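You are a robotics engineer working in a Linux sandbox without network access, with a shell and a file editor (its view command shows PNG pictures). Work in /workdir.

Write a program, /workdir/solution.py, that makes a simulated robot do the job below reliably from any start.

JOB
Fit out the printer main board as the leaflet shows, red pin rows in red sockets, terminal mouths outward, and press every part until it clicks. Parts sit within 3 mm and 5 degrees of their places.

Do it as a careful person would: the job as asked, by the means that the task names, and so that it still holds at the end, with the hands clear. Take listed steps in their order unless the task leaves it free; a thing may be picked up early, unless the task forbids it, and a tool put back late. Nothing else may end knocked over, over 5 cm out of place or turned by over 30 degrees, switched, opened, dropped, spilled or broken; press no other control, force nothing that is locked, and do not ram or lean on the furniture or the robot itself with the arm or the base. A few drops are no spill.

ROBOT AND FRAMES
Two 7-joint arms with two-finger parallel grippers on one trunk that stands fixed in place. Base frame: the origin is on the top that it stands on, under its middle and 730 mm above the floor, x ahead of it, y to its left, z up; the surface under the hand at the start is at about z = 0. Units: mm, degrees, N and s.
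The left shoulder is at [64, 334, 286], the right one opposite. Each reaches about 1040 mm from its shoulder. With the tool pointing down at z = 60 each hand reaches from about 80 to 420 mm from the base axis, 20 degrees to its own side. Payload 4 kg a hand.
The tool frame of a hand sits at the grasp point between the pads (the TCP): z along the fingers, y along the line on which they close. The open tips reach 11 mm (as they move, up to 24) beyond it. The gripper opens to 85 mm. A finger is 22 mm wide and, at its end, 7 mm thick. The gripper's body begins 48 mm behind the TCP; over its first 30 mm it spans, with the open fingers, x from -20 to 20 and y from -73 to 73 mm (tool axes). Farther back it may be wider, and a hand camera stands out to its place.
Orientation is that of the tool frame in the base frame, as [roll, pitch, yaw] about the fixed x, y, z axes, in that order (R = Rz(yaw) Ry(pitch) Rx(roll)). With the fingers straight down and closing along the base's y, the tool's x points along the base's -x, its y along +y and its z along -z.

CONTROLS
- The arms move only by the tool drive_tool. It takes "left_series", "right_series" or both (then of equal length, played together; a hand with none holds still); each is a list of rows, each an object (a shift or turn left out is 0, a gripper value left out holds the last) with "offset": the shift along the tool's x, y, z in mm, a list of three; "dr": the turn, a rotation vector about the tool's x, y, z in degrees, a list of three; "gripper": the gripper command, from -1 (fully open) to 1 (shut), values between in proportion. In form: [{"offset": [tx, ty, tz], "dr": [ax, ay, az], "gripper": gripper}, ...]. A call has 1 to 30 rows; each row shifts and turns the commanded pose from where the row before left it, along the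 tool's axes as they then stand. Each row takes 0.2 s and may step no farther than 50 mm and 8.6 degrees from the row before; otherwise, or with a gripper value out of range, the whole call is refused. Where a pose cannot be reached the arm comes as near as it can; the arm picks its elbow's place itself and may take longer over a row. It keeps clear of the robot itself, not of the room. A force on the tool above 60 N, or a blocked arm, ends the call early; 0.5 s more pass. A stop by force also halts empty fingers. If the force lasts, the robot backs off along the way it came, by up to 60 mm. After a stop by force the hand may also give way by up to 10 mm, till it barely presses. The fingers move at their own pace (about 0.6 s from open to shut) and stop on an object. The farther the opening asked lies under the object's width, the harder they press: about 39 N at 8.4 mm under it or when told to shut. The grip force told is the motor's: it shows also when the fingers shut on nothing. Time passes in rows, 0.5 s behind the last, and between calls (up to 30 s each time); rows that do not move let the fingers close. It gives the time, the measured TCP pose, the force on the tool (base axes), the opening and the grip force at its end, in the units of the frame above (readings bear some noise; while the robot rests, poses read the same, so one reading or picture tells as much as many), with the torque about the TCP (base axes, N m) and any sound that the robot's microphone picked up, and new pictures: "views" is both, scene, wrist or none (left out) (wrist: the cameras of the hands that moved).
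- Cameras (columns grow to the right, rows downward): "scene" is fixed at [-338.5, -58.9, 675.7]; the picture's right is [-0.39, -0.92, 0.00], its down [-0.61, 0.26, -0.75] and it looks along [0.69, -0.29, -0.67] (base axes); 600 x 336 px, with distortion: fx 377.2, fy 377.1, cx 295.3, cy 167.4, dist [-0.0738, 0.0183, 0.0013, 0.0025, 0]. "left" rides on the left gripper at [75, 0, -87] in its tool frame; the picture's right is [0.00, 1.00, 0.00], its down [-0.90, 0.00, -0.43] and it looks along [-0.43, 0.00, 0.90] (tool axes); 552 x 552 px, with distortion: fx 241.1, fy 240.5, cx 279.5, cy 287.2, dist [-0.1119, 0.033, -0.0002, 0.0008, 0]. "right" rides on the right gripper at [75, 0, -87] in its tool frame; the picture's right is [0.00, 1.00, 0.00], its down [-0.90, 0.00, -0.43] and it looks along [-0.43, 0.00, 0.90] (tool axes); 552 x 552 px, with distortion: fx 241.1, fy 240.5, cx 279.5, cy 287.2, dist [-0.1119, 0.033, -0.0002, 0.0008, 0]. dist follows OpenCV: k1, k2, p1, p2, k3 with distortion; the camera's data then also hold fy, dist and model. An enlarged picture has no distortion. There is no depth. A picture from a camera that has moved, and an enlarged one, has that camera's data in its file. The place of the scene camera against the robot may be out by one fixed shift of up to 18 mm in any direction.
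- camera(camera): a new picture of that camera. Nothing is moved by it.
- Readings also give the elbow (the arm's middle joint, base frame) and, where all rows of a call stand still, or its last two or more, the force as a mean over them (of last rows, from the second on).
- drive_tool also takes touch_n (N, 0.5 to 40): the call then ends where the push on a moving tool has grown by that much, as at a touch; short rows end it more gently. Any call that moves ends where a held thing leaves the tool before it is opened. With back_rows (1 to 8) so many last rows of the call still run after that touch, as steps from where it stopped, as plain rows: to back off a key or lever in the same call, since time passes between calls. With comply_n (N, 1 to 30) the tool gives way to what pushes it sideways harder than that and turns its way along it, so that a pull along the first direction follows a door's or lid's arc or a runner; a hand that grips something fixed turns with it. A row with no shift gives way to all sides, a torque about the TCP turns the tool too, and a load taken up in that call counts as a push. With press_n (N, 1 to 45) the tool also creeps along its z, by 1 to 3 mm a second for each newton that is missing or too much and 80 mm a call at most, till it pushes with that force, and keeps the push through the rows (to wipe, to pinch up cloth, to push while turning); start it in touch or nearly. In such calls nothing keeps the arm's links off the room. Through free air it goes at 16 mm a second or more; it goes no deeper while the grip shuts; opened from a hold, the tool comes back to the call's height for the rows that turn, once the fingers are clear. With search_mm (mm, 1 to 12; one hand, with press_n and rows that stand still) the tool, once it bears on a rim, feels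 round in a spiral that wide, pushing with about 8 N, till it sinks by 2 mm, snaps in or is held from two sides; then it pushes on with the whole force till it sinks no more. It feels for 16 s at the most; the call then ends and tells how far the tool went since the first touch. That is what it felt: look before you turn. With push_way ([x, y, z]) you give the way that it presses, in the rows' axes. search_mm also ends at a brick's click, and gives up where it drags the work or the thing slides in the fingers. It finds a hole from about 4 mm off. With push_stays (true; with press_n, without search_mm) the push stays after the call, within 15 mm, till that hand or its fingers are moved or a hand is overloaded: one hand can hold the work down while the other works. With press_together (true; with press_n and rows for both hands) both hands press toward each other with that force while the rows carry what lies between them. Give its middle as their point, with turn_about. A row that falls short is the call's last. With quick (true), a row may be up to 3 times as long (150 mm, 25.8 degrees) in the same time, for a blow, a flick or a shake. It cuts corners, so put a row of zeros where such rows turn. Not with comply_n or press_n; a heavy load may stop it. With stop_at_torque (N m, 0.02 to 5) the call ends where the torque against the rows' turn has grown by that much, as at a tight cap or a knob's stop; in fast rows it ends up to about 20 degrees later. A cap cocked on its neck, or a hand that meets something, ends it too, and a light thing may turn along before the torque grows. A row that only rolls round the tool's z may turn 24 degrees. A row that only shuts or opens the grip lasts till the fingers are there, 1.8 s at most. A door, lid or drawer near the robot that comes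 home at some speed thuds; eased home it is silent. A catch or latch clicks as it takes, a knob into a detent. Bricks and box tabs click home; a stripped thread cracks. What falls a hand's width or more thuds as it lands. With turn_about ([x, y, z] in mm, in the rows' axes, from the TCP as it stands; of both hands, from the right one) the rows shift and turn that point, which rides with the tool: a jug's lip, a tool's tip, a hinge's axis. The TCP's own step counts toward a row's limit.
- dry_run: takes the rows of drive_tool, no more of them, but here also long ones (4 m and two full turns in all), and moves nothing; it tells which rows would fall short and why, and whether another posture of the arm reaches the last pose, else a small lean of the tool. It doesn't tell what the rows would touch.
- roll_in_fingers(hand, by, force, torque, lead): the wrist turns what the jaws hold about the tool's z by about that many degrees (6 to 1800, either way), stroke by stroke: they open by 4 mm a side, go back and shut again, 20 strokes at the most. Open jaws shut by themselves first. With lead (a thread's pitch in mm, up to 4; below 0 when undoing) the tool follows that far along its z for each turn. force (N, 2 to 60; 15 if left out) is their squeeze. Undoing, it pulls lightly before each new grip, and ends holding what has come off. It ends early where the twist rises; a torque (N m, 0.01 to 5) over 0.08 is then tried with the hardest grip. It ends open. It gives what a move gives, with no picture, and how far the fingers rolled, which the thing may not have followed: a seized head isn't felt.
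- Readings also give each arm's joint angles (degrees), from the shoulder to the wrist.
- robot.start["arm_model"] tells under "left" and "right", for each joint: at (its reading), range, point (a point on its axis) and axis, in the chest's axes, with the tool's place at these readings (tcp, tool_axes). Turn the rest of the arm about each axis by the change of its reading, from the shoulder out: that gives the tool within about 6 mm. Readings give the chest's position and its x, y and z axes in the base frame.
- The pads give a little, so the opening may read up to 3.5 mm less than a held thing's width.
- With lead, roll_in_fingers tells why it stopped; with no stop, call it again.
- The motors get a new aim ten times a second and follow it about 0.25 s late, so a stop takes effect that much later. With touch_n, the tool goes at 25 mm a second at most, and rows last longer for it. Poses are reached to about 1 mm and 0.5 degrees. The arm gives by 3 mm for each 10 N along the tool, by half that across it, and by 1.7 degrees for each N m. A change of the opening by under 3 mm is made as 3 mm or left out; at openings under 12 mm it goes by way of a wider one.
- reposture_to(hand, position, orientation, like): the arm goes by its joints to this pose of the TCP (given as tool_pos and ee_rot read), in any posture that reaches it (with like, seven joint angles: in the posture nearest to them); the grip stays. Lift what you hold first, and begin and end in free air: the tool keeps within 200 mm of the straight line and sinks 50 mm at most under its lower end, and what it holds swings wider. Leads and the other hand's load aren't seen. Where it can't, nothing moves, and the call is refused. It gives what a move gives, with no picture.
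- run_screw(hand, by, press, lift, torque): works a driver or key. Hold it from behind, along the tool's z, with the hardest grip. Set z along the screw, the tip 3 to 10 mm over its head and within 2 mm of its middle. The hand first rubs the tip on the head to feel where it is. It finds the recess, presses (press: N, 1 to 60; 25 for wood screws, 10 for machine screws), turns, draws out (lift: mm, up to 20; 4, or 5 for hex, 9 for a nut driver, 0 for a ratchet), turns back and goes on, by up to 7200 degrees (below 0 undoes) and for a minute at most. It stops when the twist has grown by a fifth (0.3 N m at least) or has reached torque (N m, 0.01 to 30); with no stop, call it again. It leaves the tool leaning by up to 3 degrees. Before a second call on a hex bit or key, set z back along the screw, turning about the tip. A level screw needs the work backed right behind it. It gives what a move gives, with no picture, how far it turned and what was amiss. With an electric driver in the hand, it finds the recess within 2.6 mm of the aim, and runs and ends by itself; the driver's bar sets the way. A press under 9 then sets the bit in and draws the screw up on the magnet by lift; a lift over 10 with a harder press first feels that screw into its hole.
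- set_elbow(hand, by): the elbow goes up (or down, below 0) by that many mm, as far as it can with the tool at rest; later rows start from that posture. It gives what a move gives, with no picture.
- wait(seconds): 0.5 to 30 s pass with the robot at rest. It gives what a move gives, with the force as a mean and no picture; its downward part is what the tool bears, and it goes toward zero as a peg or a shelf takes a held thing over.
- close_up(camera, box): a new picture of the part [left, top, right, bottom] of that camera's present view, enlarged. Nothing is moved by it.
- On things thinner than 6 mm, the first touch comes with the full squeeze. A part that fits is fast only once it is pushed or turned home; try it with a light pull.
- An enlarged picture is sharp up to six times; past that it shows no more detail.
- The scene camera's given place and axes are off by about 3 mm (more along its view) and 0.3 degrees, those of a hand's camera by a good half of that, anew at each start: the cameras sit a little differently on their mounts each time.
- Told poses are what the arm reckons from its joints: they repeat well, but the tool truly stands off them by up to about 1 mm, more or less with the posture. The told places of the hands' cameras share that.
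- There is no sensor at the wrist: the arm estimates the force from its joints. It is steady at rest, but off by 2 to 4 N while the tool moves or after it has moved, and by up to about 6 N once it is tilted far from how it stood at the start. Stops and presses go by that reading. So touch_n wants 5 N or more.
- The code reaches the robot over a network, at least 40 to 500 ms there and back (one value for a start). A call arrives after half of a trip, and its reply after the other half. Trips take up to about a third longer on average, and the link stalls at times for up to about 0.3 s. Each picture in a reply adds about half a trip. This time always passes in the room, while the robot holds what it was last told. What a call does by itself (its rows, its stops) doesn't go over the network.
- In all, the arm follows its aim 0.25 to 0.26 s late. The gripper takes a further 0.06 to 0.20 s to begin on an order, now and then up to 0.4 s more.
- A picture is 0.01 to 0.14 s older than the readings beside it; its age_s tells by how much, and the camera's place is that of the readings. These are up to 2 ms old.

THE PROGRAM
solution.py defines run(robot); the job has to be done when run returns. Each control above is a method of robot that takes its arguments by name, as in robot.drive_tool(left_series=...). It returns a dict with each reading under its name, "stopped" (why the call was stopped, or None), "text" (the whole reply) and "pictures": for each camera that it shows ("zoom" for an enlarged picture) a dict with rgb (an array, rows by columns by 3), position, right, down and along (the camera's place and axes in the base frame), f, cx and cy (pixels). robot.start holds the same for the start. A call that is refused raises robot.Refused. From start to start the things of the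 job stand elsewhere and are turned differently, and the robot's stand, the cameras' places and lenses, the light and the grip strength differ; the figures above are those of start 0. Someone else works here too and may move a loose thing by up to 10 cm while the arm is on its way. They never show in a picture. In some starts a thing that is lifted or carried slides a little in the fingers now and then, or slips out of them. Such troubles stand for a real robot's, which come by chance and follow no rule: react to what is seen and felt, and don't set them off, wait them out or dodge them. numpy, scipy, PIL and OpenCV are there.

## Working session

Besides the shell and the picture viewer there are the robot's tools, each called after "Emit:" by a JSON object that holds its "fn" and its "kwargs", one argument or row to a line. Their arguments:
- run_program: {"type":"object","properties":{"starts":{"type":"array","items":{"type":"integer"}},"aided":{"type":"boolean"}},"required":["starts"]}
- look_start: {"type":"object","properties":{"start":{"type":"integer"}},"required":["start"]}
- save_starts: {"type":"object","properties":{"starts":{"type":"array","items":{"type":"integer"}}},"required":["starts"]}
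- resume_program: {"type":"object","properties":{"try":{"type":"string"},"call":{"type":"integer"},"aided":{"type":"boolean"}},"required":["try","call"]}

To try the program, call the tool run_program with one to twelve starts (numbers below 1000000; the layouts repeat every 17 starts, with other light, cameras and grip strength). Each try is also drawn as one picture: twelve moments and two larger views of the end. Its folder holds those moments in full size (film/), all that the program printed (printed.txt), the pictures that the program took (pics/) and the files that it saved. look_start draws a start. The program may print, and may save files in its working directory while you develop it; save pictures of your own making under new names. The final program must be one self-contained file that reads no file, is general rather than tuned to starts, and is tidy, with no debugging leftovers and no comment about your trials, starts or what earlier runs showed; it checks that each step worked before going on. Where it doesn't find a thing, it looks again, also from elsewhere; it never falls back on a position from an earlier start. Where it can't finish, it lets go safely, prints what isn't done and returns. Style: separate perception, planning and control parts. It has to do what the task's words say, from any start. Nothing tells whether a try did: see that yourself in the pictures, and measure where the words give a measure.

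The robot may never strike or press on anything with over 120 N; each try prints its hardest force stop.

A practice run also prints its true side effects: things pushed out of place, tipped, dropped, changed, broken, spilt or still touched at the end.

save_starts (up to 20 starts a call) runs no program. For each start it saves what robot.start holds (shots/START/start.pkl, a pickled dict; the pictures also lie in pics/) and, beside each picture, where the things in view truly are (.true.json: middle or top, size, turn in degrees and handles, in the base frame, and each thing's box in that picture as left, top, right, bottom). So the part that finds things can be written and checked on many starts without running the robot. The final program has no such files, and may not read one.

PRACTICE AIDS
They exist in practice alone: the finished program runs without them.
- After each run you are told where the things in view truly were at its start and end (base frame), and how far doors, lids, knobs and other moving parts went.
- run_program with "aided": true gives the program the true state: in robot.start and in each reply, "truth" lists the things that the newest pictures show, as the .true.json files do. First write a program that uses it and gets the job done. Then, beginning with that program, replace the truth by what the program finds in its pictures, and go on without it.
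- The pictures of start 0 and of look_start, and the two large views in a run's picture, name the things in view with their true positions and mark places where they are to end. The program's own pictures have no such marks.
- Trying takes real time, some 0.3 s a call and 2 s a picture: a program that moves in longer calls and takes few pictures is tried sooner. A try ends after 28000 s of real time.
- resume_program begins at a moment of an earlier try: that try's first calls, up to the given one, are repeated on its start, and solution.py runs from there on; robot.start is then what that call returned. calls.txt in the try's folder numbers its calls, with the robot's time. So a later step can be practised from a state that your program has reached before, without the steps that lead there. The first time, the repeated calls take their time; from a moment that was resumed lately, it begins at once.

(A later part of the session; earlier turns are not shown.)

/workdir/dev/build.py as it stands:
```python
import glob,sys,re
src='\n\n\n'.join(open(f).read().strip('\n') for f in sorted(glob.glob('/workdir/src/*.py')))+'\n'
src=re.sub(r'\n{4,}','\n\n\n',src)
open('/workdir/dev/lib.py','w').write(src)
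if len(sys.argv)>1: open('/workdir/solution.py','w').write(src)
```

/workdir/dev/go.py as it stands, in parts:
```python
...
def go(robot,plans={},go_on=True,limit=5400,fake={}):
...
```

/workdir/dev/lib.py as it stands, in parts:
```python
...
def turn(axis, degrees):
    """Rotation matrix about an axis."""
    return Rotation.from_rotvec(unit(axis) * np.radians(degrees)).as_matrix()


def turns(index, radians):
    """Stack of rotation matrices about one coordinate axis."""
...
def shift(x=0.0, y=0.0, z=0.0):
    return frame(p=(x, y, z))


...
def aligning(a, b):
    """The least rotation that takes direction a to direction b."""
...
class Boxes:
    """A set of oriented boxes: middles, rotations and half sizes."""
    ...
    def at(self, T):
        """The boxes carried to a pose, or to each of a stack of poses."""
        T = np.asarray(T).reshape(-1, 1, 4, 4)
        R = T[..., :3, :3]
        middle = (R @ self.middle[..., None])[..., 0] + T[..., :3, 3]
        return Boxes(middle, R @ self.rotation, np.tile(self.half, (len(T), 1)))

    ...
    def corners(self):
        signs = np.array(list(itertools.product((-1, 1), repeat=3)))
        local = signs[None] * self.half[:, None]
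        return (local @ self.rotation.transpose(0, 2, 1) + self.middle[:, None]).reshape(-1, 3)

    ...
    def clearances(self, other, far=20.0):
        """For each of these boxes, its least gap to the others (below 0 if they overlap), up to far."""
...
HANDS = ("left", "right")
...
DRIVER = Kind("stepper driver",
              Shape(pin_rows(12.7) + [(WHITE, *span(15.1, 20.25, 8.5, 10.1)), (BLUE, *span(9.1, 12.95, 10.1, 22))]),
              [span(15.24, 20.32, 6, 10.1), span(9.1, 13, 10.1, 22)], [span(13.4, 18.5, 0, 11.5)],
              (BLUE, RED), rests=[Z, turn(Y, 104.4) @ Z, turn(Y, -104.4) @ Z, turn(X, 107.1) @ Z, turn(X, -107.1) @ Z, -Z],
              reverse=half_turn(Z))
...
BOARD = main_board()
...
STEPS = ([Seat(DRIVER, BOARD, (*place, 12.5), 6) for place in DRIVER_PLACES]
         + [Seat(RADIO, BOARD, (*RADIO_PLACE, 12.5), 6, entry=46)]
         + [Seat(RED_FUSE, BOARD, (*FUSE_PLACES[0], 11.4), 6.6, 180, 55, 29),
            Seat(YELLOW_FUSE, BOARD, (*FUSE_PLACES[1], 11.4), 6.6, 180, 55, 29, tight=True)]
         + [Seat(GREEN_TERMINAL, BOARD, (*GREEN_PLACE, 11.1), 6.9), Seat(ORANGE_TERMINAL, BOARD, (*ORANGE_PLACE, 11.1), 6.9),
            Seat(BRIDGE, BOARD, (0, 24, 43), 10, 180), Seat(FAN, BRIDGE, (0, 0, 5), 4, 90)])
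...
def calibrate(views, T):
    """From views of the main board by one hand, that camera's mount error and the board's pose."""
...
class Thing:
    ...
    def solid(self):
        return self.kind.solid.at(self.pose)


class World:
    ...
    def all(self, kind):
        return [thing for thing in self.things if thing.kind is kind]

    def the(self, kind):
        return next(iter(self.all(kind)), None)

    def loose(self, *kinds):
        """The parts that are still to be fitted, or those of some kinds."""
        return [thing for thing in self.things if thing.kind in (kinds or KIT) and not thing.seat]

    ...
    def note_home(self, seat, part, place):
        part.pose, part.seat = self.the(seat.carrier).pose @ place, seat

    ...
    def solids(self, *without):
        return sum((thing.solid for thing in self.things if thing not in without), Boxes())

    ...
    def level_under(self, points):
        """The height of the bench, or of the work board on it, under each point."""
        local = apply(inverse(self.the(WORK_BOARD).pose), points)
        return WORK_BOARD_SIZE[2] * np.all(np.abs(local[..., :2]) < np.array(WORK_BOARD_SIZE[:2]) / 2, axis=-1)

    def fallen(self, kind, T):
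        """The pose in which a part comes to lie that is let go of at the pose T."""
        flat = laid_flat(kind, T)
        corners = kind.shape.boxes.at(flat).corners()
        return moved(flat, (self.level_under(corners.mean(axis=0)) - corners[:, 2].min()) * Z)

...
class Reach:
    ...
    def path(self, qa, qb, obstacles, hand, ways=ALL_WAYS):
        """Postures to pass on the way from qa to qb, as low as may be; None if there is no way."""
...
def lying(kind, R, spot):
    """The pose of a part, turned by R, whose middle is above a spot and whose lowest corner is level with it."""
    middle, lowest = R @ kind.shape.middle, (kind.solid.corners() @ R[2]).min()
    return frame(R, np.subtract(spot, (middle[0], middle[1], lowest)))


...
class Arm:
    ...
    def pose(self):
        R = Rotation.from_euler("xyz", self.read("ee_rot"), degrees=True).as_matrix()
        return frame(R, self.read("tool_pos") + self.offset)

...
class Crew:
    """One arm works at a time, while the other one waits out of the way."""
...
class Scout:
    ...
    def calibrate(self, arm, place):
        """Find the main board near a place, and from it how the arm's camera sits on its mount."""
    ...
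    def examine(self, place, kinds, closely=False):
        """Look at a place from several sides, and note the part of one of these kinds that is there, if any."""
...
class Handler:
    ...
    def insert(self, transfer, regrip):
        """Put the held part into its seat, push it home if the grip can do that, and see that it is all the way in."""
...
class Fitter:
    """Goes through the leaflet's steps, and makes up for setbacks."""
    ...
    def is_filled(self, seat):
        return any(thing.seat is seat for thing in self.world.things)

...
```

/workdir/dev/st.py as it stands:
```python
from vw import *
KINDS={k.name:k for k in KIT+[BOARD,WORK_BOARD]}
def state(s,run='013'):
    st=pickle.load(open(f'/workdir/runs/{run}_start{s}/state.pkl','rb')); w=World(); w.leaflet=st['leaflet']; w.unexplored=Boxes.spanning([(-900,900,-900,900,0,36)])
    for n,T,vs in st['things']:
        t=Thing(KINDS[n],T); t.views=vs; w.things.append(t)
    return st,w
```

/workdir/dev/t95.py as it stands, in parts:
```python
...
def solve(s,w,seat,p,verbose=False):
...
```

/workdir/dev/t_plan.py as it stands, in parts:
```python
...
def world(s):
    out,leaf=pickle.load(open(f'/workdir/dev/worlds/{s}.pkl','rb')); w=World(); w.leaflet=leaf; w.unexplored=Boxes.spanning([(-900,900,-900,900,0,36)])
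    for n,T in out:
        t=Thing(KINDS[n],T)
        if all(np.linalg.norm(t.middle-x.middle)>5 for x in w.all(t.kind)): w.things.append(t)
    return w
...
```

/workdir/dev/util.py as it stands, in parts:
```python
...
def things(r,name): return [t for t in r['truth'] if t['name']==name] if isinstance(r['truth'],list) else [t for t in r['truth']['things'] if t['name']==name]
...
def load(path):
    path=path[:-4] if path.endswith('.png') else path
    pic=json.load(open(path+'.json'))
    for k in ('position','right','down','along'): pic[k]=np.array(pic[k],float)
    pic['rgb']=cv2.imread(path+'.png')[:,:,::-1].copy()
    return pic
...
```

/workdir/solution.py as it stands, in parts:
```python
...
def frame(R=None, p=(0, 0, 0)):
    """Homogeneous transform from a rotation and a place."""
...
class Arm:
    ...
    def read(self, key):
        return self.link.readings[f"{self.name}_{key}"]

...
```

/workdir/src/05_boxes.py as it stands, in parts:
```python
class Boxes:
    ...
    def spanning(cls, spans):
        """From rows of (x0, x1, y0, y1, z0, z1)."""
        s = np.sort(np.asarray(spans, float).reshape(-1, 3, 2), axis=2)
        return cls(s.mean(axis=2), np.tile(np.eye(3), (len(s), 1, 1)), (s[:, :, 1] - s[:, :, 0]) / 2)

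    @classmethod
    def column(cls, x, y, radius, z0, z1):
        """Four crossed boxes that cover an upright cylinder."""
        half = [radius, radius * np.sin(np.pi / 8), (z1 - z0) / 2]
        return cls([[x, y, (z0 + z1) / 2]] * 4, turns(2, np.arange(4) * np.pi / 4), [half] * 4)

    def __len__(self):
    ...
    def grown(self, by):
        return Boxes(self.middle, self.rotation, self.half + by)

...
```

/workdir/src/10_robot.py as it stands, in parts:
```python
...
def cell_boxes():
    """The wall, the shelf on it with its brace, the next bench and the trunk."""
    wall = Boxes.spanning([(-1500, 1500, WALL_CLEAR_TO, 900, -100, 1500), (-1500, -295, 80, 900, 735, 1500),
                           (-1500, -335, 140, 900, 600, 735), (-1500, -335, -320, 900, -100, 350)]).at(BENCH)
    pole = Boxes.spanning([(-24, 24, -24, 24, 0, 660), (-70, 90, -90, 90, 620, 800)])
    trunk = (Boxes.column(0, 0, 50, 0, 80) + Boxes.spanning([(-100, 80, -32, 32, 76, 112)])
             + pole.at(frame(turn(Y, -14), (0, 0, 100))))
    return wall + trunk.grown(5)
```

View /workdir/v/o.png

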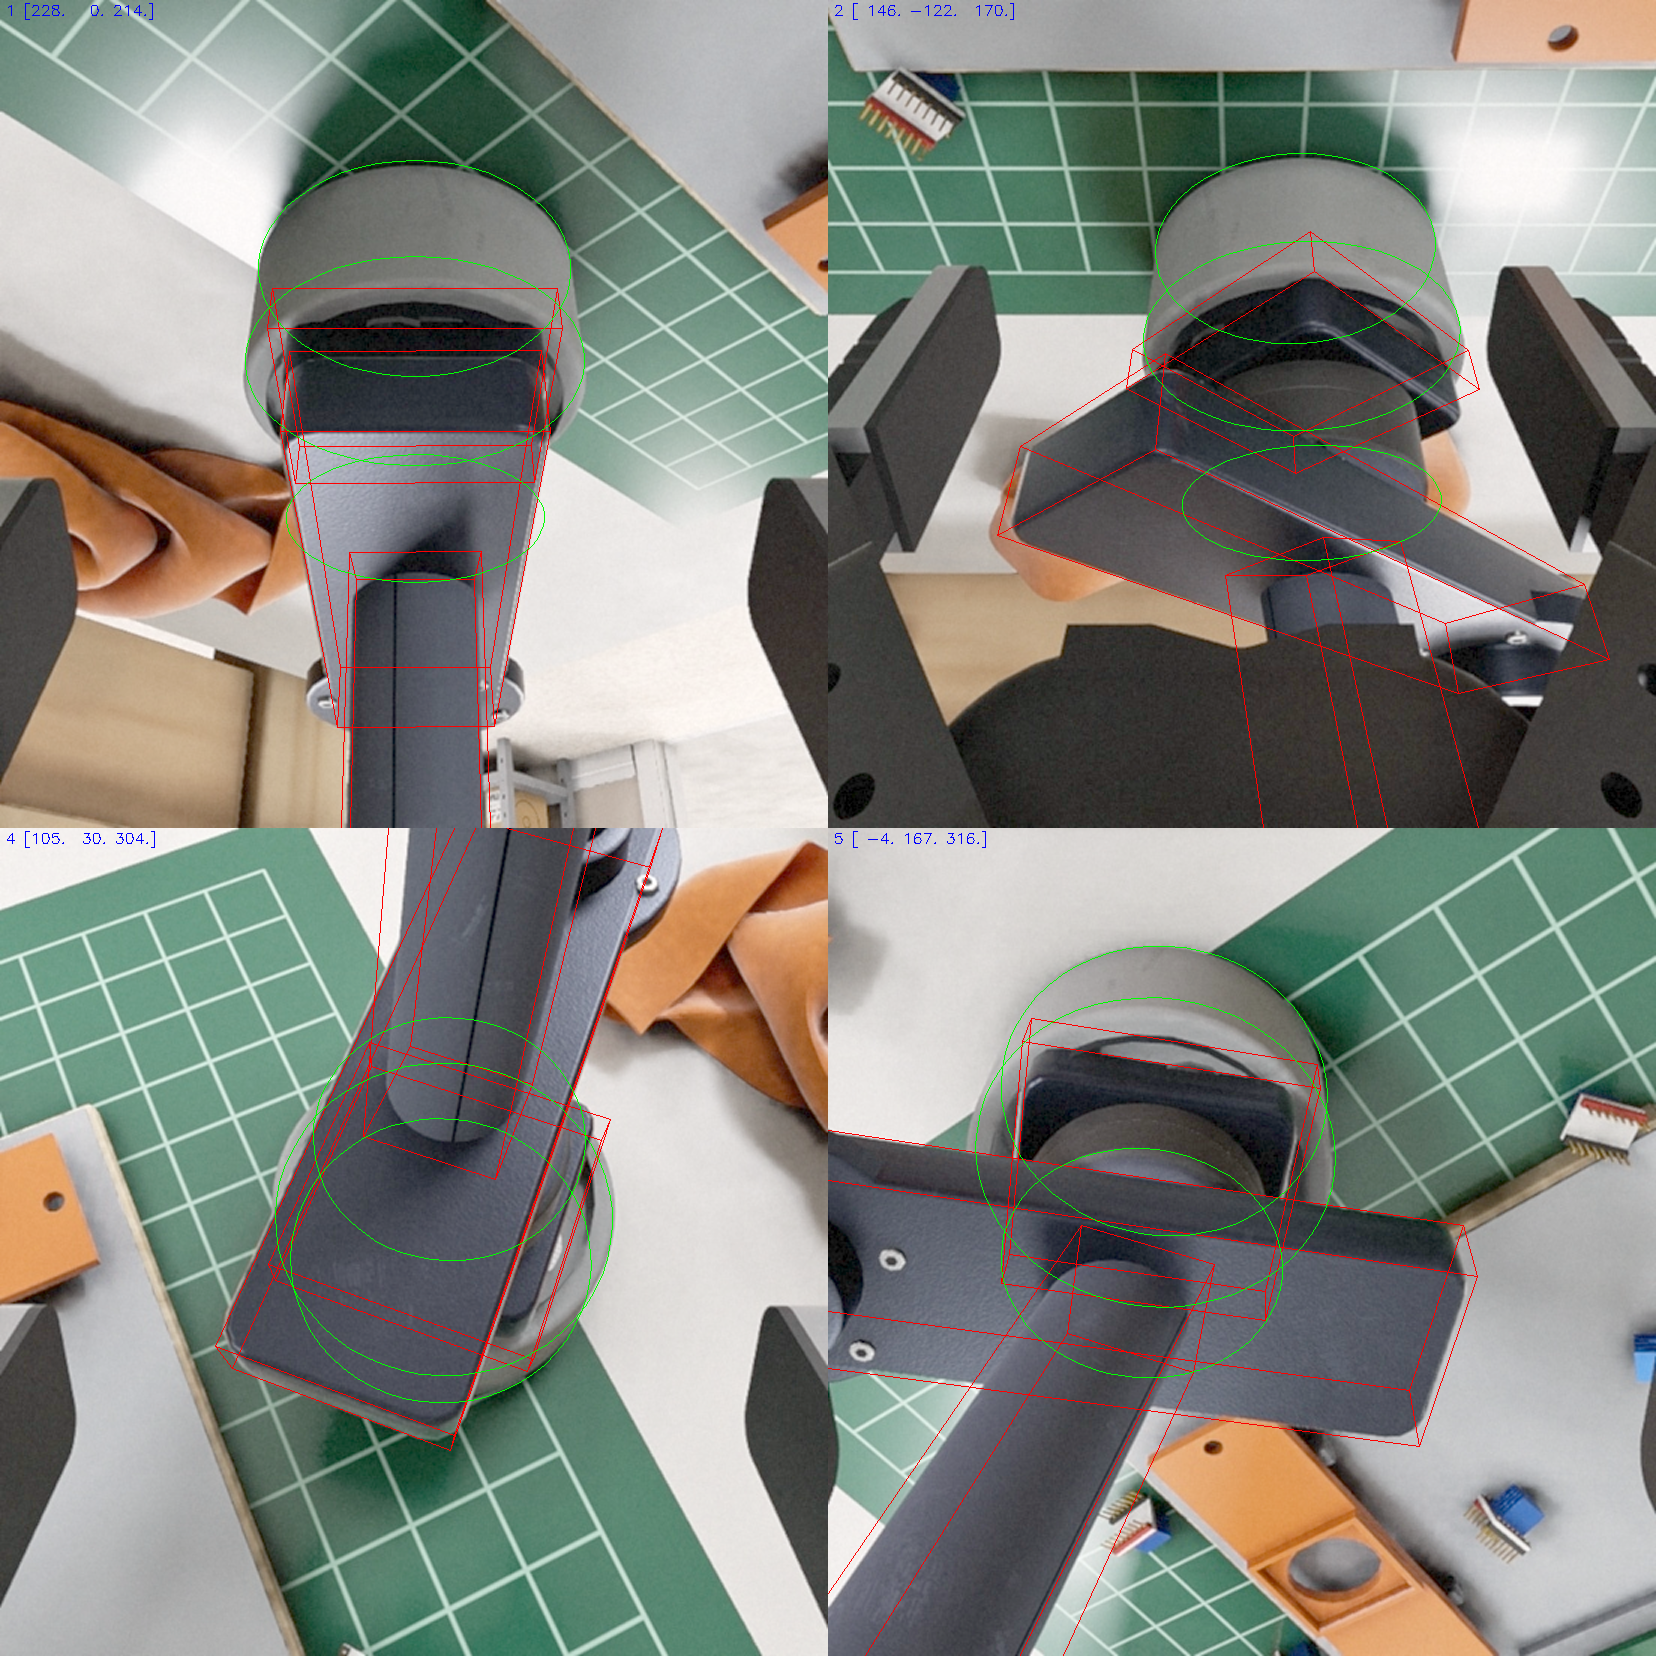

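```bash
cd /workdir/dev; export OMP_NUM_THREADS=1; cat > t102.py <<'E'
from t95 import *
import t95
REAL=Boxes([[0,0,21]]*16,turns(2,np.arange(16)*np.pi/16),[[50,5,21]]*16)
def case(i):
    rng=np.random.default_rng(i); s=int(rng.choice([0,1,2,3,4,5,6,7,8,9,10,11,12,14,15]))
    k=int(rng.choice([0,2,4,4,4,4,5])); seat=STEPS[k]; kind=seat.kind; w=world(s)
    for st in STEPS[:k]:
        if w.loose(st.kind): w.note_home(st,w.loose(st.kind)[0],st.poses[0])
    if not w.loose(kind): return None
    p=w.loose(kind)[0]
    for other in w.loose(kind)[1:]: w.things.remove(other)
    for _ in range(2000):
        r,a=rng.uniform(55,78),rng.uniform(-110,100); spot=r*turn(Z,a)@X
        R=turn(Z,rng.uniform(0,360))@aligning(kind.rests[rng.integers(len(kind.rests))],Z)
        p.pose=w.fallen(kind,lying(kind,R,spot))
        lv=w.level_under(p.solid.corners())
        if lv.max()==0 and p.solid.at(shift(z=1.5)).clearances(w.solids(p)+REAL).min()>0.1: return s,w,seat,p
def real_case(side):
    w=world(7); ds=w.all(DRIVER); seat=STEPS[4]; p=ds[0]
    for d,st in zip(ds[1:],STEPS): w.note_home(st,d,st.poses[0])
    up=np.array([0,-1.,0])*side; z=turn(Z,24)@X
    R=np.stack([np.cross(side*Z,z),side*Z,z],1); p.pose=w.fallen(DRIVER,lying(DRIVER,R,(56,17,0)))
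    return 7,w,seat,p
if __name__=='__main__':
    a=sys.argv[1:]; ids=range(*map(int,a[1:])) if a[0]=='r' else map(int,a)
    for i in ids:
        x=real_case(i) if abs(i)==1 else case(i)
        if not x: continue
        s,w,seat,p=x; m=p.middle; t0=time.time(); up=p.pose[2,:3].round(1); ok,out=solve(*x)
        print(i,'OK ' if ok else 'BAD',s,seat.kind.name[:6],'r%.0f az%.0f'%(np.hypot(*m[:2]),np.degrees(np.arctan2(m[1],m[0]))),'up %.1f %.1f %.1f'%tuple(up),'%.0fs'%(time.time()-t0),' | '.join(out[:3]),flush=True)
E
python3 - <<'E'
from lib import *
print(DRIVER.rests, DRIVER.shape.middle, DRIVER.shape.high)
E
(timeout 560 python3 t102.py r 100 130 > /tmp/old_a.txt 2>&1 &); timeout 560 python3 t102.py 1 -1 130 131 132 133 134 135 136 137 138 139 140 141 142 143 144 145 146 147 148 149 > /tmp/old_b.txt 2>&1; sleep 3; cat /tmp/old_a.txt /tmp/old_b.txt | cut -c1-170
```

```text
[array([0., 0., 1.]), array([ 0.96858316,  0.        , -0.24868989]), array([-0.96858316,  0.        , -0.24868989]), array([ 0.        , -0.95579301, -0.29404033]), array([ 0.        ,  0.95579301, -0.29404033]), array([-0., -0., -1.])] [ 0.  0. 11.] [ 7.55  10.125 22.   ]
100 OK  11 steppe r69 az-49 up 0.0 -1.0 -0.3 9s t107 l ROUGH tl-12 w26 s138 49>49 [131  59] c39.2 | t107 l w15 s112 -5>-5 [207  10] c22.3 | t107 l w15 s60 -47>54 [181  20
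101 BAD 4 radio  r63 az55 up -1.0 0.0 0.1 53s 
102 OK  6 steppe r68 az63 up 0.0 0.0 1.0 45s L3 t0 r ROUGH tl-0 w26 s12 -12>-12 [121  59] c38.0 | t0 l w13 s15 15>15 board c4.6
103 OK  8 steppe r60 az-72 up 0.0 -1.0 -0.3 19s L2 t107 l ROUGH tl-0 w30 s112 -24>-24 [120  30] c37.3 | t107 l w15 s68 -40>62 [220  80] c14.9 | t0 l w13 s0 -0>-0 board c2
104 OK  10 steppe r71 az-65 up 0.0 -1.0 -0.3 3s t107 l w15 s150 -43>-43 [157  10] c25.9 | t107 l w15 s68 -40>56 [159  18] c13.8 | t0 l w13 s0 -0>-0 board c2.7
106 OK  8 radio  r77 az-78 up 0.0 0.0 1.0 1s t0 l w34 s15 -15>-15 board c5.9
107 OK  1 steppe r66 az-4 up 0.0 -1.0 -0.3 4s t107 l ROUGH tl-0 w16 s59 48>48 [112  34] c36.2 | t107 r w15 s60 -47>54 [161  81] c13.4 | t0 l w13 s0 0>-0 board c2.8
108 OK  0 steppe r70 az-85 up 0.0 0.0 -1.0 6s t180 l ROUGH tl-12 w26 s153 -27>-27 [180  21] c37.6 | t180 l w15 s165 -15>52 [177  11] c23.2 | t107 l w15 s68 -40>62 [220  2
109 OK  8 steppe r74 az48 up 0.0 0.0 1.0 3s t0 l w9 s45 45>45 [121  81] c21.0 | t0 l w13 s0 -0>0 board c2.8
110 OK  8 radio  r75 az-96 up 0.0 0.0 1.0 1s t0 l w34 s15 -15>-15 board c5.3
111 OK  7 steppe r61 az-69 up 0.0 0.0 1.0 20s L2 t0 l ROUGH tl0 w24 s24 -24>-24 [116  34] c36.8 | t0 l w13 s0 -0>0 board c3.0
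112 OK  2 steppe r74 az58 up -1.0 0.0 -0.2 53s L3 t104 r DRAG 23mm 0deg w0 s97 -20>-20 [-29  87] c73.4 | t104 r ROUGH tl0 w24 s104 -12>-12 [153  88] c36.5 | t104 l w20 s7
113 OK  4 steppe r78 az-6 up -1.0 0.0 -0.2 13s L2 t104 l ROUGH tl0 w26 s100 48>48 [150  75] c38.2 | t104 l w20 s105 -1>-1 [180  84] c23.1 | t104 l w20 s68 -37>62 [111  47
114 OK  2 steppe r70 az-19 up 0.0 -1.0 -0.3 3s t107 l ROUGH tl-0 w30 s91 48>48 [112  87] c37.7 | t107 l w15 s68 -40>56 [199  78] c13.2 | t0 l w13 s0 -0>0 board c2.7
115 OK  9 steppe r69 az4 up 0.0 0.0 1.0 27s L3 t0 l ROUGH tl12 w26 s49 49>49 [120  60] c39.4 | t0 l w13 s0 -0>-0 board c3.0
116 OK  3 steppe r75 az91 up 1.0 0.0 -0.2 19s t104 r ROUGH tl0 w28 s101 -12>-12 [205  71] c38.6 | t104 l w20 s105 1>1 [131  80] c23.5 | t104 l w20 s68 -37>62 [123   1] c1
117 OK  1 radio  r74 az30 up 0.0 0.0 1.0 15s L2 t0 l ROUGH tl0 w26 s36 36>36 [120  81] c37.9 | t0 l w34 s8 -8>-7 board c4.8
118 OK  5 radio  r77 az-52 up -1.0 0.0 0.1 5s t83 l ROUGH tl-12 w32 s99 49>49 [126  37] c40.0 | t83 l w34 s98 -15>-15 [246  86] c18.2 | t83 l w34 s23 60>-22 board c9.2
119 OK  6 radio  r72 az62 up 1.0 0.0 0.1 25s L2 t83 l ROUGH tl12 w38 s126 49>49 [125  64] c41.6 | t83 l w34 s90 7>7 [246  84] c15.5 | t83 l w34 s23 60>-22 board c8.4
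122 BAD 12 steppe r67 az52 up 0.0 1.0 -0.3 33s 
123 OK  0 steppe r74 az84 up 1.0 0.0 -0.2 16s t104 r w20 s112 -8>-8 [225  91] c28.7 | t104 l w20 s53 52>-47 [200   0] c15.0 | t0 l w13 s0 0>0 board c2.7
124 OK  14 steppe r73 az94 up 0.0 1.0 -0.3 14s t107 r ROUGH tl-0 w28 s107 -12>-12 [142  53] c37.2 | t107 l w15 s112 -5>-5 [178  49] c21.8 | t107 l w15 s68 -40>62 [213  60
125 OK  6 steppe r66 az-28 up 0.0 -1.0 -0.3 4s t107 l ROUGH tl0 w18 s152 48>48 [129  66] c38.4 | t107 l w15 s112 5>5 [151  76] c22.5 | t107 r w15 s68 -40>56 [143  79] c14
126 OK  4 steppe r77 az-96 up 0.0 0.0 1.0 1s t0 l w9 s15 -15>-15 [151  86] c8.6 | t0 l w13 s0 -0>-0 board c2.6
127 BAD 7 steppe r60 az-47 up 0.0 1.0 -0.3 18s 
128 OK  10 steppe r66 az-19 up -1.0 0.0 -0.2 25s radio module t31 l ROUGH tl-12 w44 s42 17>17 [163  81] c78.9 | L2 t104 l ROUGH tl-0 w24 s150 48>48 [189   5] c38.0 | t104
129 OK  8 steppe r73 az81 up 0.0 1.0 -0.3 19s t107 r ROUGH tl12 w30 s103 -27>-27 [111  24] c39.7 | t107 l w15 s53 55>-41 [163  81] c14.2 | t0 l w13 s0 -0>-0 board c2.6
1 BAD 7 steppe r59 az17 up 0.0 1.0 -0.3 46s 
-1 BAD 7 steppe r59 az17 up -0.0 -1.0 -0.3 44s 
130 OK  10 steppe r65 az-108 up 0.0 1.0 -0.3 6s t107 l w15 s128 -20>-20 [163  30] c24.3 | t107 l w15 s60 -47>54 [160  19] c13.3 | t0 l w13 s0 -0>0 board c3.0
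131 BAD 6 steppe r69 az2 up -1.0 0.0 -0.2 40s 
132 BAD 12 steppe r74 az46 up 0.0 0.0 1.0 111s 
133 OK  7 radio  r68 az17 up -1.0 0.0 0.1 7s t83 l ROUGH tl12 w20 s77 49>49 [112  59] c40.0 | t83 l w34 s60 -23>54 [157  55] c12.3 | t0 l w34 s0 -0>0 board c3.4
134 OK  11 radio  r73 az48 up 1.0 0.0 0.1 31s L2 t83 r ROUGH tl12 w38 s74 -17>-17 [154  81] c39.1 | t83 l w34 s30 53>-30 board c10.7
136 OK  15 steppe r67 az89 up 0.0 0.0 -1.0 22s t180 r w20 s165 -15>-15 [221  60] c32.8 | t180 l w15 s150 30>-43 [158  10] c23.0 | t107 l w15 s68 -40>62 [201  21] c13.7
137 OK  7 radio  r66 az9 up 1.0 0.0 0.1 21s L3 t83 l ROUGH tl12 w36 s55 49>49 [110  55] c39.6 | t83 l w34 s23 60>-23 board c9.1
138 OK  9 steppe r73 az8 up 0.0 0.0 -1.0 4s t180 l ROUGH tl0 w26 s144 36>36 [120  60] c37.2 | t180 l w15 s158 23>-44 [157  10] c23.7 | t107 l w15 s68 -40>56 [142  21] c13
139 OK  6 steppe r68 az-80 up 0.0 0.0 -1.0 2s t180 l w15 s158 -23>50 [158 -11] c24.3 | t107 l w15 s68 -40>56 [143  20] c13.4 | t0 l w13 s0 0>-0 board c2.9
140 OK  9 steppe r69 az38 up -1.0 0.0 -0.2 48s L3 t104 r w13 s82 -22>71 [238  81] c21.0 | t0 l w13 s0 0>0 board c2.7
141 OK  5 steppe r78 az-110 up 1.0 0.0 -0.2 1s t104 l w20 s68 -37>62 [122  21] c14.6 | t0 l w13 s0 -0>-0 board c2.7
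142 OK  0 steppe r76 az-62 up 0.0 1.0 -0.3 3s t107 l ROUGH tl-12 w24 s66 49>49 [176  11] c42.4 | t107 l w15 s68 -40>62 [220  22] c13.5 | t0 l w13 s0 0>-0 board c2.4
143 OK  14 steppe r77 az-4 up 0.0 1.0 -0.3 3s t107 l ROUGH tl-0 w16 s155 48>48 [143  64] c35.6 | t107 l w15 s112 -5>-5 [178  49] c21.9 | t107 l w15 s68 -40>62 [213  60] c
146 OK  14 steppe r73 az-17 up -1.0 0.0 -0.2 2s t104 l w20 s158 53>47 [531 -33] c26.6 | t104 r w13 s38 67>-38 [573  -3] c13.3 | t0 r w13 s0 -0>0 board c3.1
147 OK  0 radio  r73 az23 up 1.0 0.0 0.1 1s t83 l w34 s45 -38>45 [160  61] c14.7 | t0 l w34 s0 -0>-0 board c2.9
148 BAD 1 steppe r68 az45 up 0.0 0.0 -1.0 36s 
149 BAD 4 steppe r71 az-14 up 0.0 1.0 -0.3 27s 
```

```bash
cd /workdir/dev; export OMP_NUM_THREADS=1; cmp ../solution.py solution_048.py && echo same; cat ed.py; cat > e23.py <<'E'
def rep(f,a,b):
    f='/workdir/src/'+f; s=open(f).read(); assert s.count(a)==1,(f,a); open(f,'w').write(s.replace(a,b))
rep('05_boxes.py','''    def column(cls, x, y, radius, z0, z1):
        """Four crossed boxes that cover an upright cylinder."""
        half = [radius, radius * np.sin(np.pi / 8), (z1 - z0) / 2]
        return cls([[x, y, (z0 + z1) / 2]] * 4, turns(2, np.arange(4) * np.pi / 4), [half] * 4)
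''','''    def column(cls, x, y, radius, z0, z1, count=4):
        """Some crossed boxes that cover an upright cylinder."""
        half = [radius, radius * np.sin(np.pi / count / 2), (z1 - z0) / 2]
        return cls([[x, y, (z0 + z1) / 2]] * count, turns(2, np.arange(count) * np.pi / count), [half] * count)
''')
rep('10_robot.py','''    pole = Boxes.spanning([(-24, 24, -24, 24, 0, 660), (-70, 90, -90, 90, 620, 800)])
    trunk = (Boxes.column(0, 0, 50, 0, 80) + Boxes.spanning([(-100, 80, -32, 32, 76, 112)])
             + pole.at(frame(turn(Y, -14), (0, 0, 100))))
    return wall + trunk.grown(5)
''','''    pole = Boxes.spanning([(-24, 20, -20, 20, 0, 660), (-70, 90, -90, 90, 620, 800)])
    trunk = (Boxes.column(0, 0, 49, 0, 44, 8) + Boxes.spanning([(-35, 35, -35, 35, 44, 87), (-130, 72, -26, 26, 87, 108)])
             + pole.at(frame(turn(Y, -14), (0, 0, 100))))
    return wall + trunk.grown(5)
''')
E
grep -q "count=4" ../src/05_boxes.py || python3 e23.py; python3 build.py; (timeout 560 python3 t102.py 1 -1 101 122 127 112 102 111 > /tmp/new_a.txt 2>&1 &); timeout 560 python3 t102.py 131 132 148 149 140 128 115 137 > /tmp/new_b.txt 2>&1; sleep 20; cat /tmp/new_a.txt /tmp/new_b.txt | cut -c1-170
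```

```text
same
def path(f): return '/workdir/src/'+f+('' if f.endswith('.py') else '.py')
def sub(f,a,b):
    f=path(f); s=open(f).read(); assert s.count(a)==1,(f,a[:60],s.count(a)); open(f,'w').write(s.replace(a,b))
def cut(f,a,b,new):
    """replace from a (incl) up to b (excl; None = end)"""
    f=path(f); s=open(f).read(); assert s.count(a)==1,(f,a[:60],s.count(a)); i=s.index(a); j=len(s) if b is None else s.index(b,i+1)
    open(f,'w').write(s[:i]+new+s[j:])
1 OK  7 steppe r59 az17 up 0.0 1.0 -0.3 14s L2 t107 l w9 s75 -32>63 [195  33] c19.0 | t0 l w13 s0 -0>0 board c2.9
-1 OK  7 steppe r59 az17 up -0.0 -1.0 -0.3 12s L2 t107 l w9 s75 -32>63 [195  33] c19.8 | t0 l w13 s0 0>0 board c2.8
131 OK  6 steppe r69 az2 up -1.0 0.0 -0.2 4s t104 l ROUGH tl0 w30 s85 36>36 [123  48] c38.3 | t104 l w20 s53 52>-47 [161   0] c15.4 | t0 l w13 s0 -0>0 board c2.7
132 OK  12 steppe r74 az46 up 0.0 0.0 1.0 19s t0 r ROUGH tl0 w26 s12 -12>-12 [221  20] c40.0 | t0 l w13 s0 -0>-0 board c2.4
148 OK  1 steppe r68 az45 up 0.0 0.0 -1.0 5s t180 l ROUGH tl12 w26 s142 38>38 [120  61] c38.9 | t180 l w15 s150 30>-43 [157  11] c22.7 | t107 r w15 s68 -40>62 [199  81] c
149 OK  4 steppe r71 az-14 up 0.0 1.0 -0.3 5s t107 l ROUGH tl-0 w26 s123 48>48 [116  96] c39.9 | t107 l w15 s112 -5>-5 [197  94] c22.1 | t107 l w15 s112 -5>-5 [218  37] c
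140 OK  9 steppe r69 az38 up -1.0 0.0 -0.2 2s t104 r w13 s82 -22>71 [122  21] c20.9 | t0 l w13 s0 0>0 board c3.2
128 OK  10 steppe r66 az-19 up -1.0 0.0 -0.2 2s t104 l w20 s150 46>40 [164  29] c25.8 | t104 l w20 s60 -44>54 [121  20] c14.0 | t0 l w13 s0 -0>-0 board c3.2
115 OK  9 steppe r69 az4 up 0.0 0.0 1.0 2s t0 l ROUGH tl-0 w22 s36 36>36 [120  60] c37.2 | t0 l w13 s0 -0>0 board c2.7
137 OK  7 radio  r66 az9 up 1.0 0.0 0.1 3s t83 l ROUGH tl-0 w30 s67 36>36 [110  53] c39.5 | t83 l w34 s23 60>-23 board c8.3
```

```bash
cd /workdir/dev; export OMP_NUM_THREADS=1; cat /tmp/new_a.txt | cut -c1-170; pgrep -af t102; sleep 60; cat /tmp/new_a.txt | cut -c1-170; cat ../src/70_scout.py; sed -n 395,436p ../runs/048_start3067/calls.txt | tr '\n' ';'
```

```text
1 OK  7 steppe r59 az17 up 0.0 1.0 -0.3 14s L2 t107 l w9 s75 -32>63 [195  33] c19.0 | t0 l w13 s0 -0>0 board c2.9
-1 OK  7 steppe r59 az17 up -0.0 -1.0 -0.3 12s L2 t107 l w9 s75 -32>63 [195  33] c19.8 | t0 l w13 s0 0>0 board c2.8
101 OK  4 radio  r63 az55 up -1.0 0.0 0.1 37s L3 t83 r SWEEP 25mm 0deg w0 s84 -36>-36 [15 74] c66.6 | t83 l ROUGH tl-12 w40 s115 -38>-38 [111  33] c38.1 | t83 l ROUGH tl0
3639 timeout 560 python3 t102.py 1 -1 101 122 127 112 102 111
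1 OK  7 steppe r59 az17 up 0.0 1.0 -0.3 14s L2 t107 l w9 s75 -32>63 [195  33] c19.0 | t0 l w13 s0 -0>0 board c2.9
-1 OK  7 steppe r59 az17 up -0.0 -1.0 -0.3 12s L2 t107 l w9 s75 -32>63 [195  33] c19.8 | t0 l w13 s0 0>0 board c2.8
101 OK  4 radio  r63 az55 up -1.0 0.0 0.1 37s L3 t83 r SWEEP 25mm 0deg w0 s84 -36>-36 [15 74] c66.6 | t83 l ROUGH tl-12 w40 s115 -38>-38 [111  33] c38.1 | t83 l ROUGH tl0
122 OK  12 steppe r67 az52 up 0.0 1.0 -0.3 54s L2 t107 r ROUGH tl0 w26 s115 -12>-12 [119  30] c41.4 | t107 l ROUGH tl0 w28 s107 -0>-0 [219  30] c34.9 | t107 l w15 s112 -5
127 OK  7 steppe r60 az-47 up 0.0 1.0 -0.3 20s L2 t107 l SWEEP 75mm 15deg w0 s104 -36>-36 [49 77] c68.6 | t107 l ROUGH tl0 w30 s104 -36>-36 [109  41] c35.3 | t107 l w15 s
112 OK  2 steppe r74 az58 up -1.0 0.0 -0.2 7s t104 r ROUGH tl-0 w30 s101 -12>-12 [111  85] c38.2 | t104 l w20 s68 -37>62 [121  40] c13.7 | t0 l w13 s0 -0>0 board c3.0
102 OK  6 steppe r68 az63 up 0.0 0.0 1.0 4s t0 r ROUGH tl-0 w26 s12 -12>-12 [161  79] c37.9 | t0 l w13 s0 -0>-0 board c2.7


# ======================================================================
# Control: looking for things
# ======================================================================

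BENCH_PLACES = [on_bench(u, v, 15) for v, way in ((120, 1), (-110, -1)) for u in range(110, 700, 170)[::way]]


class Scout:
    """Takes the cameras round and keeps the world up to date."""

    def __init__(self, crew):
        self.crew, self.world = crew, crew.world
        self.astray = []            # things that are not where they were last seen

    def from_station(self, hand, station, targets, radius):
        arm = self.crew.arms[hand]
        T = frame(pointing_down(225), on_bench(*station, SURVEY_HEIGHT + 10))
        postures, _ = arm.reach.postures(T, self.crew.obstacles(arm) + self.world.unexplored, arm.posture)
        if not len(postures):
            raise Setback("there is no posture for a view from above")
        self.crew.travel(arm, postures[0])
        return [self.crew.picture(arm, on_bench(*target), radius) for target in targets]

    def overview(self, aside):
        """Four pictures of the whole bench from above, a pair of the leaflet, and one of the scene."""
        views = self.from_station("right", aside + (540, -10), [(540, -40, 10), (330, -40, 10)], 220)
        pair = self.from_station("left", aside + (360, 100), [(380, 220, 100)], 290)
        scene = self.crew.scene()
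        pair += self.from_station("left", aside + (250, 70), [(380, 220, 100)], 290)
        views += self.from_station("left", aside + (190, -10), [(150, -40, 10), (380, -40, 10)], 220)
        return views, pair, scene

    def find_fixtures(self, views, pair, scene):
        """Find the leaflet and the work board in an overview, with the cameras as they are known by now."""
        for view in views + pair:
            view.correct(self.crew.arms[view.hand].mount_error)
        leaflet, agreement = find_leaflet(pair)
        work_board, share = find_work_board(views)
        if agreement < 0.3 or share < 0.2:
            raise Setback("the leaflet or the work board does not show")
        self.crew.watch = LeafletWatch(along_foot(leaflet, views + pair), scene)
        self.world.leaflet = leaflet_boxes(self.crew.watch.pose)
        self.world.put(self.world.the(WORK_BOARD) or Thing(WORK_BOARD, work_board), work_board)

    def leads(self, views, colour, closely=False):
        """Patches of a colour that nothing known accounts for; those on top of the large things count only if asked."""
        things = (self.world.lookalikes([colour, GREEN] if colour == LIME else [colour]) if closely
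                  else self.world.solids(self.world.the(WORK_BOARD)))
        return [lead for view in views for lead in find_leads(view, cell_boxes() + self.world.leaflet + things.grown(3), colour)]

    def calibrate(self, arm, place):
        """Find the main board near a place, and from it how the arm's camera sits on its mount."""
        views, board, arm.mount_error = [], self.world.the(BOARD), np.eye(4)
        for distance, slant in ((220, 25), (260, 35), (190, 40), (220, 10), (200, 30), (240, 20)):
            views.append(self.crew.look(place, 95, distance, views, [arm], slant))
            if len(views) >= 4:
                error, fit = calibrate(views, (board or recognise(BOARD, views, place)).pose)
                if fit.support > 0.28:
                    arm.mount_error = error
                    self.world.put(board or Thing(BOARD, fit.pose), self.world.settled(BOARD, fit.pose))
                    return
        raise Setback("the main board is not where it seemed to be")

    def begin(self, aside):
        """Get to know the bench and both cameras, and find the parts; the first views are taken aside by so much."""
        views, pair, scene = self.overview(np.array(aside))
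        self.find_fixtures(views, pair, scene)
        place = densest_place(self.leads(views, RED))
        if place is None:
            raise Setback("the main board does not show")
        self.world.unexplored = Boxes.spanning([(-900, 900, -900, 900, 0, 75)])
        self.calibrate(self.crew.arms["left"], place)
        self.world.unexplored = Boxes.spanning([(-900, 900, -900, 900, 0, LOOSE_THINGS_TOP)])
        self.calibrate(self.crew.arms["right"], self.world.the(BOARD).middle - 10 * Z)
        self.find_fixtures(views, pair, scene)
        self.follow_leads(views)

    def examine(self, place, kinds, closely=False):
        """Look at a place from several sides, and note the part of one of these kinds that is there, if any."""
        views, large, normal = [], BRIDGE in kinds, None
        others = (self.world.lookalikes([mark for kind in kinds for mark in kind.marks]) if closely
                  else self.world.solids(self.world.the(WORK_BOARD)))
        while len(views) < 4:
            try:
                views.append(self.crew.look(place, 105 if large else 38, 220 if large else 165, views, normal=normal))
            except Setback:
                break
            if len(views) < 2:
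                continue
            best = max((recognise(kind, views, place, others) for kind in kinds), key=lambda sighting: sighting.merit)
            if best.credible and (len(views) == 4 or best.clear and (best.sure or len(views) == 3)):
                self.world.put(Thing(best.kind, best.pose), self.world.settled(best.kind, best.pose))
                return True
            if best.match < 0.45 or best.support < 0.07 * len(views):
                break
            place, normal = apply(best.pose, best.kind.shape.middle), None if best.clear else best.pose[:3, 1]
        return False

    def follow_leads(self, views, closely=False, in_vain=()):
        """Examine what shows in some views until no part is missing; gives the leads that came to nothing."""
        def kinds_for(lead):
            return [kind for kind in CUES[lead.colour]
                    if kind in self.world.missing() and (kind is BRIDGE) == (lead.colour == ORANGE and lead.area > 900)]

        in_vain, most = list(in_vain), len(in_vain) + 3 * len(views)
        while self.world.missing() and len(in_vain) < most:
            tries = {colour: sum(old.colour == colour for old in in_vain) for colour in CUES if self.world.missing() & set(CUES[colour])}
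            leads = (lead for colour in sorted(tries, key=tries.get)
                     for lead in sorted(self.leads(views, colour, closely), key=lambda lead: -lead.strength)
                     if kinds_for(lead) and all(old.colour != colour or np.linalg.norm(old.place - lead.place) > 12 for old in in_vain))
            lead = next(leads, None)
            if lead is None:
                break
            if not self.examine(lead.place, kinds_for(lead), closely):
                in_vain.append(lead)
        return in_vain

    def search(self, kind, places, slant):
        """Look over one place after another until no part of a kind is missing."""
        in_vain = []
        for place in places:
            if kind in self.world.missing():
                with contextlib.suppress(Setback):
                    in_vain = self.follow_leads([self.crew.look(place, 160, 280, slant=slant)], True, in_vain)

    def find_part(self, part):
        """Look for a part where it went astray, and around there."""
        place = np.append(part.middle[:2], min(part.middle[2], 30))
        self.search(part.kind, [place], 10)
        if part.kind in self.world.missing():
            self.examine(place, [part.kind], True)
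        self.search(part.kind, sorted(BENCH_PLACES, key=lambda other: np.linalg.norm(other - place))[:4], 15)

    def find_board(self):
        """Find the main board anew, with all that is fitted on it."""
        board, views = self.world.the(BOARD), []
        for distance in (300, 260, 230):
            views.append(self.crew.look(board.middle, 190, distance, views, slant=15))
        riders = sum((thing.solid for thing in self.world.things if thing.seat), Boxes()).at(inverse(board.pose))
        seen = find_shifted(BOARD, board.pose, views, riders)
        if not seen.as_expected:
            seen = recognise(BOARD, views, board.middle)
        if not seen.as_expected:
            raise Setback("the main board does not show", board)
        self.world.put(board, self.world.settled(BOARD, seen.pose))

    def note_astray(self, things):
        for thing in dict.fromkeys(things):
            if thing in self.world.loose():
                self.world.things.remove(thing)
            self.astray.append(thing)

    def provide(self, kind):
        """Find again what has gone astray, and tell whether a loose part of a kind could be found."""
        while self.astray:
            thing = self.astray.pop(0)
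            if thing not in self.world.things:
                self.find_part(thing)
            else:
                self.find_board()
        for slant in (10, 35):
            if not self.world.loose(kind):
                self.search(kind, BENCH_PLACES, slant)
        self.crew.mind_leaflet()
        return bool(self.world.loose(kind))
395 880.2 s drive_tool;396 881.2 s drive_tool;397 882.3 s drive_tool;398 883.7 s drive_tool;399 883.8 s close_up;400 884.5 s camera;401 910.1 s camera;402 913.8 s reposture_to;403 915.2 s reposture_to;404 915.3 s close_up;405 915.6 s camera;406 918.7 s reposture_to;407 920.8 s reposture_to;408 922.6 s reposture_to;409 922.7 s close_up;410 926.6 s reposture_to;411 928.4 s reposture_to;412 930.9 s reposture_to;413 932.0 s reposture_to;414 933.8 s reposture_to;415 934.0 s close_up;416 935.4 s camera;417 961.9 s camera;418 964.7 s reposture_to;419 967.9 s reposture_to;420 970.3 s reposture_to;421 970.4 s close_up;422 970.7 s camera;423 973.5 s reposture_to;424 976.5 s reposture_to;425 979.2 s reposture_to;426 979.4 s close_up;427 986.5 s reposture_to;428 990.1 s reposture_to;429 992.5 s reposture_to;430 994.0 s reposture_to;431 996.3 s reposture_to;432 996.5 s close_up;433 998.3 s camera;434 1028.5 s camera;435 1031.2 s reposture_to;436 1033.4 s reposture_to;
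```

```bash
cd /workdir/dev; cat /tmp/new_a.txt | tail -1 | cut -c1-170; cat > nk.py <<'E'
import sys; sys.path.insert(0,'/workdir/dev')
from go import *
import go as G
from t_plan import world
def nook(robot,s,place,count,limit=1200):
    G.which=lambda r:s
    def restore2(robot,s):
        w=world(s); c=Crew(robot,w); ds=w.all(DRIVER)
        for d,st in zip(ds[:count],STEPS): w.note_home(st,d,st.poses[0])
        for d in ds[count:]: w.things.remove(d)
        for h in HANDS: c.arms[h].lens=pickle.load(open(f'/workdir/shots/{place[1]}/start.pkl','rb'))['pictures'][h] if 'dist' not in robot.start.get('pictures',{}).get(h,{}) else c.arms[h].lens
        return w,c
    G.restore=restore2
    fill0=Fitter.fill
    def fill(f,seat):
        for h in HANDS: f.scout.calibrate(f.crew.arms[h],f.world.the(BOARD).middle-10*Z)
        b=f.world.the(BOARD)
        print('found',f.scout.examine(np.array(place[0],float),[DRIVER],True))
        fill0(f,seat); print('filled',f.is_filled(seat))
    Fitter.fill=fill
    go(robot,{s:[count]},limit=limit)
E
cat > ../solution.py <<'E'
import sys; sys.path.insert(0,'/workdir/dev')
import nk
def run(robot):
    print(sorted(robot.start)[:40], sorted(robot.start.get('pictures',{})))
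    nk.nook(robot,7,((56,17,8),3067),4)
E
```

```text
111 OK  7 steppe r61 az-69 up 0.0 0.0 1.0 14s L2 t0 l w13 s23 -23>-23 [116  34] c10.2 | t0 l w13 s0 -0>0 board c3.1
```

Emit:
{"fn": "save_starts", "kwargs": {
  "starts": [3067]
}}

```text
shots/3067: start.pkl, pics/000_scene.true.json, pics/000_right.true.json, pics/000_left.true.json
```

Emit:
{"fn": "resume_program", "kwargs": {
  "try": "048_start3067",
  "call": 400,
  "aided": true
}}

```text
start 3067: the program crashed; ended at 885 s after 0 calls; force stops 0; side effects: none; picture: runs/051_start3067/film.png
truly, at the start (base frame, mm): printer main board middle [272.0, -236.0, 39.0], turned -45.0 degrees; stepper driver middle [148.0, -139.0, 19.0], turned 54.0 degrees; stepper driver middle [93.0, -251.0, 9.0], turned -32.0 degrees; stepper driver middle [131.0, 21.0, 11.0], turned -96.0 degrees; stepper driver middle [179.0, -56.0, 19.0], turned -156.0 degrees; stepper driver middle [16.0, -179.0, 7.0], turned 145.0 degrees; radio module middle [241.0, -94.0, 19.0], turned -147.0 degrees; board fuse middle [341.0, -185.0, 14.0], turned -78.0 degrees; board fuse middle [375.0, -346.0, 14.0], turned 115.0 degrees; terminal block middle [165.0, -365.0, 7.0], turned -85.0 degrees; terminal block middle [206.0, -412.0, 7.0], turned 28.0 degrees; fan bridge middle [90.0, -168.0, 26.0], turned -45.0 degrees; driver fan middle [244.0, -354.0, 19.0], turned -25.0 degrees; main board leaflet middle [435.0, -53.0, 133.0], turned -38.0 degrees; small work board middle [256.0, -235.0, 11.0], turned -45.0 degrees
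truly, at the end (base frame, mm): printer main board middle [272.0, -236.0, 39.0], turned -44.0 degrees; stepper driver middle [254.0, -186.0, 36.0], turned -44.0 degrees; stepper driver middle [271.0, -202.0, 36.0], turned -44.0 degrees; stepper driver middle [288.0, -219.0, 36.0], turned -44.0 degrees; stepper driver middle [61.0, 38.0, 7.0], turned -1.0 degrees; stepper driver middle [305.0, -236.0, 36.0], turned -44.0 degrees; radio module middle [241.0, -94.0, 19.0], turned -147.0 degrees; board fuse middle [341.0, -185.0, 14.0], turned -78.0 degrees; board fuse middle [375.0, -346.0, 14.0], turned 115.0 degrees; terminal block middle [165.0, -365.0, 7.0], turned -85.0 degrees; terminal block middle [206.0, -412.0, 7.0], turned 28.0 degrees; fan bridge middle [90.0, -168.0, 26.0], turned -45.0 degrees; driver fan middle [244.0, -354.0, 19.0], turned -25.0 degrees; small work board middle [256.0, -235.0, 11.0], turned -45.0 degrees; main board leaflet middle [435.0, -53.0, 133.0], turned -38.0 degrees
['arm_model', 'chest axes', 'chest position', 'left_contact_force', 'left_ee_rot', 'left_elbow', 'left_finger_force', 'left_finger_gap', 'left_joint angles', 'left_tool_pos', 'left_torque', 'pictures', 'right_contact_force', 'right_ee_rot', 'right_elbow', 'right_finger_force', 'right_finger_gap', 'right_joint angles', 'right_tool_pos', 'right_torque', 'stopped', 't', 'taken', 'text', 'truth'] ['scene']
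Traceback (most recent call last):
  File "solution.py", line 5, in run
    nk.nook(robot,7,((56,17,8),3067),4)
    ~~~~~~~^^^^^^^^^^^^^^^^^^^^^^^^^^^^
  File "/workdir/dev/nk.py", line 21, in nook
    go(robot,{s:[count]},limit=limit)
    ~~^^^^^^^^^^^^^^^^^^^^^^^^^^^^^^^
  File "/workdir/dev/go.py", line 13, in go
    f=Fitter(robot); s=which(robot); c=f.crew; steps=STEPS
  File "/workdir/dev/lib.py", line 3029, in __init__
    self.crew = Crew(robot, self.world)
                ~~~~^^^^^^^^^^^^^^^^^^^
  File "/workdir/dev/lib.py", line 2436, in __init__
    self.arms = {name: Arm(self.link, name) for name in HANDS}
                       ~~~^^^^^^^^^^^^^^^^^
  File "/workdir/dev/lib.py", line 2270, in __init__
    self.lens = start["pictures"][name]
                ~~~~~~~~~~~~~~~~~^^^^^^
KeyError: 'left'
```

```bash
cd /workdir; cp solution.py dev/stub_nk.py; cp dev/solution_048.py solution.py; d=$(ls -d runs/*_start3067 | tail -1); echo $d; grep -n "PLAN\|SETBACK\|REFUSED\|stopped" $d/trace.txt | cut -c1-220 | head -40
```

```text
runs/051_start3067grep: runs/051_start3067/trace.txt: No such file or directory
```

```bash
cd /workdir; cat > solution.py <<'E'
import sys,pickle; sys.path.insert(0,'/workdir/dev')
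import nk
def run(robot):
    p=pickle.load(open('/workdir/shots/3067/start.pkl','rb'))['pictures']
    for h in ('left','right'): robot.start['pictures'].setdefault(h,p[h])
    nk.nook(robot,7,((61,38,8),3067),4,limit=900)
E
```

```text
(no output)
```

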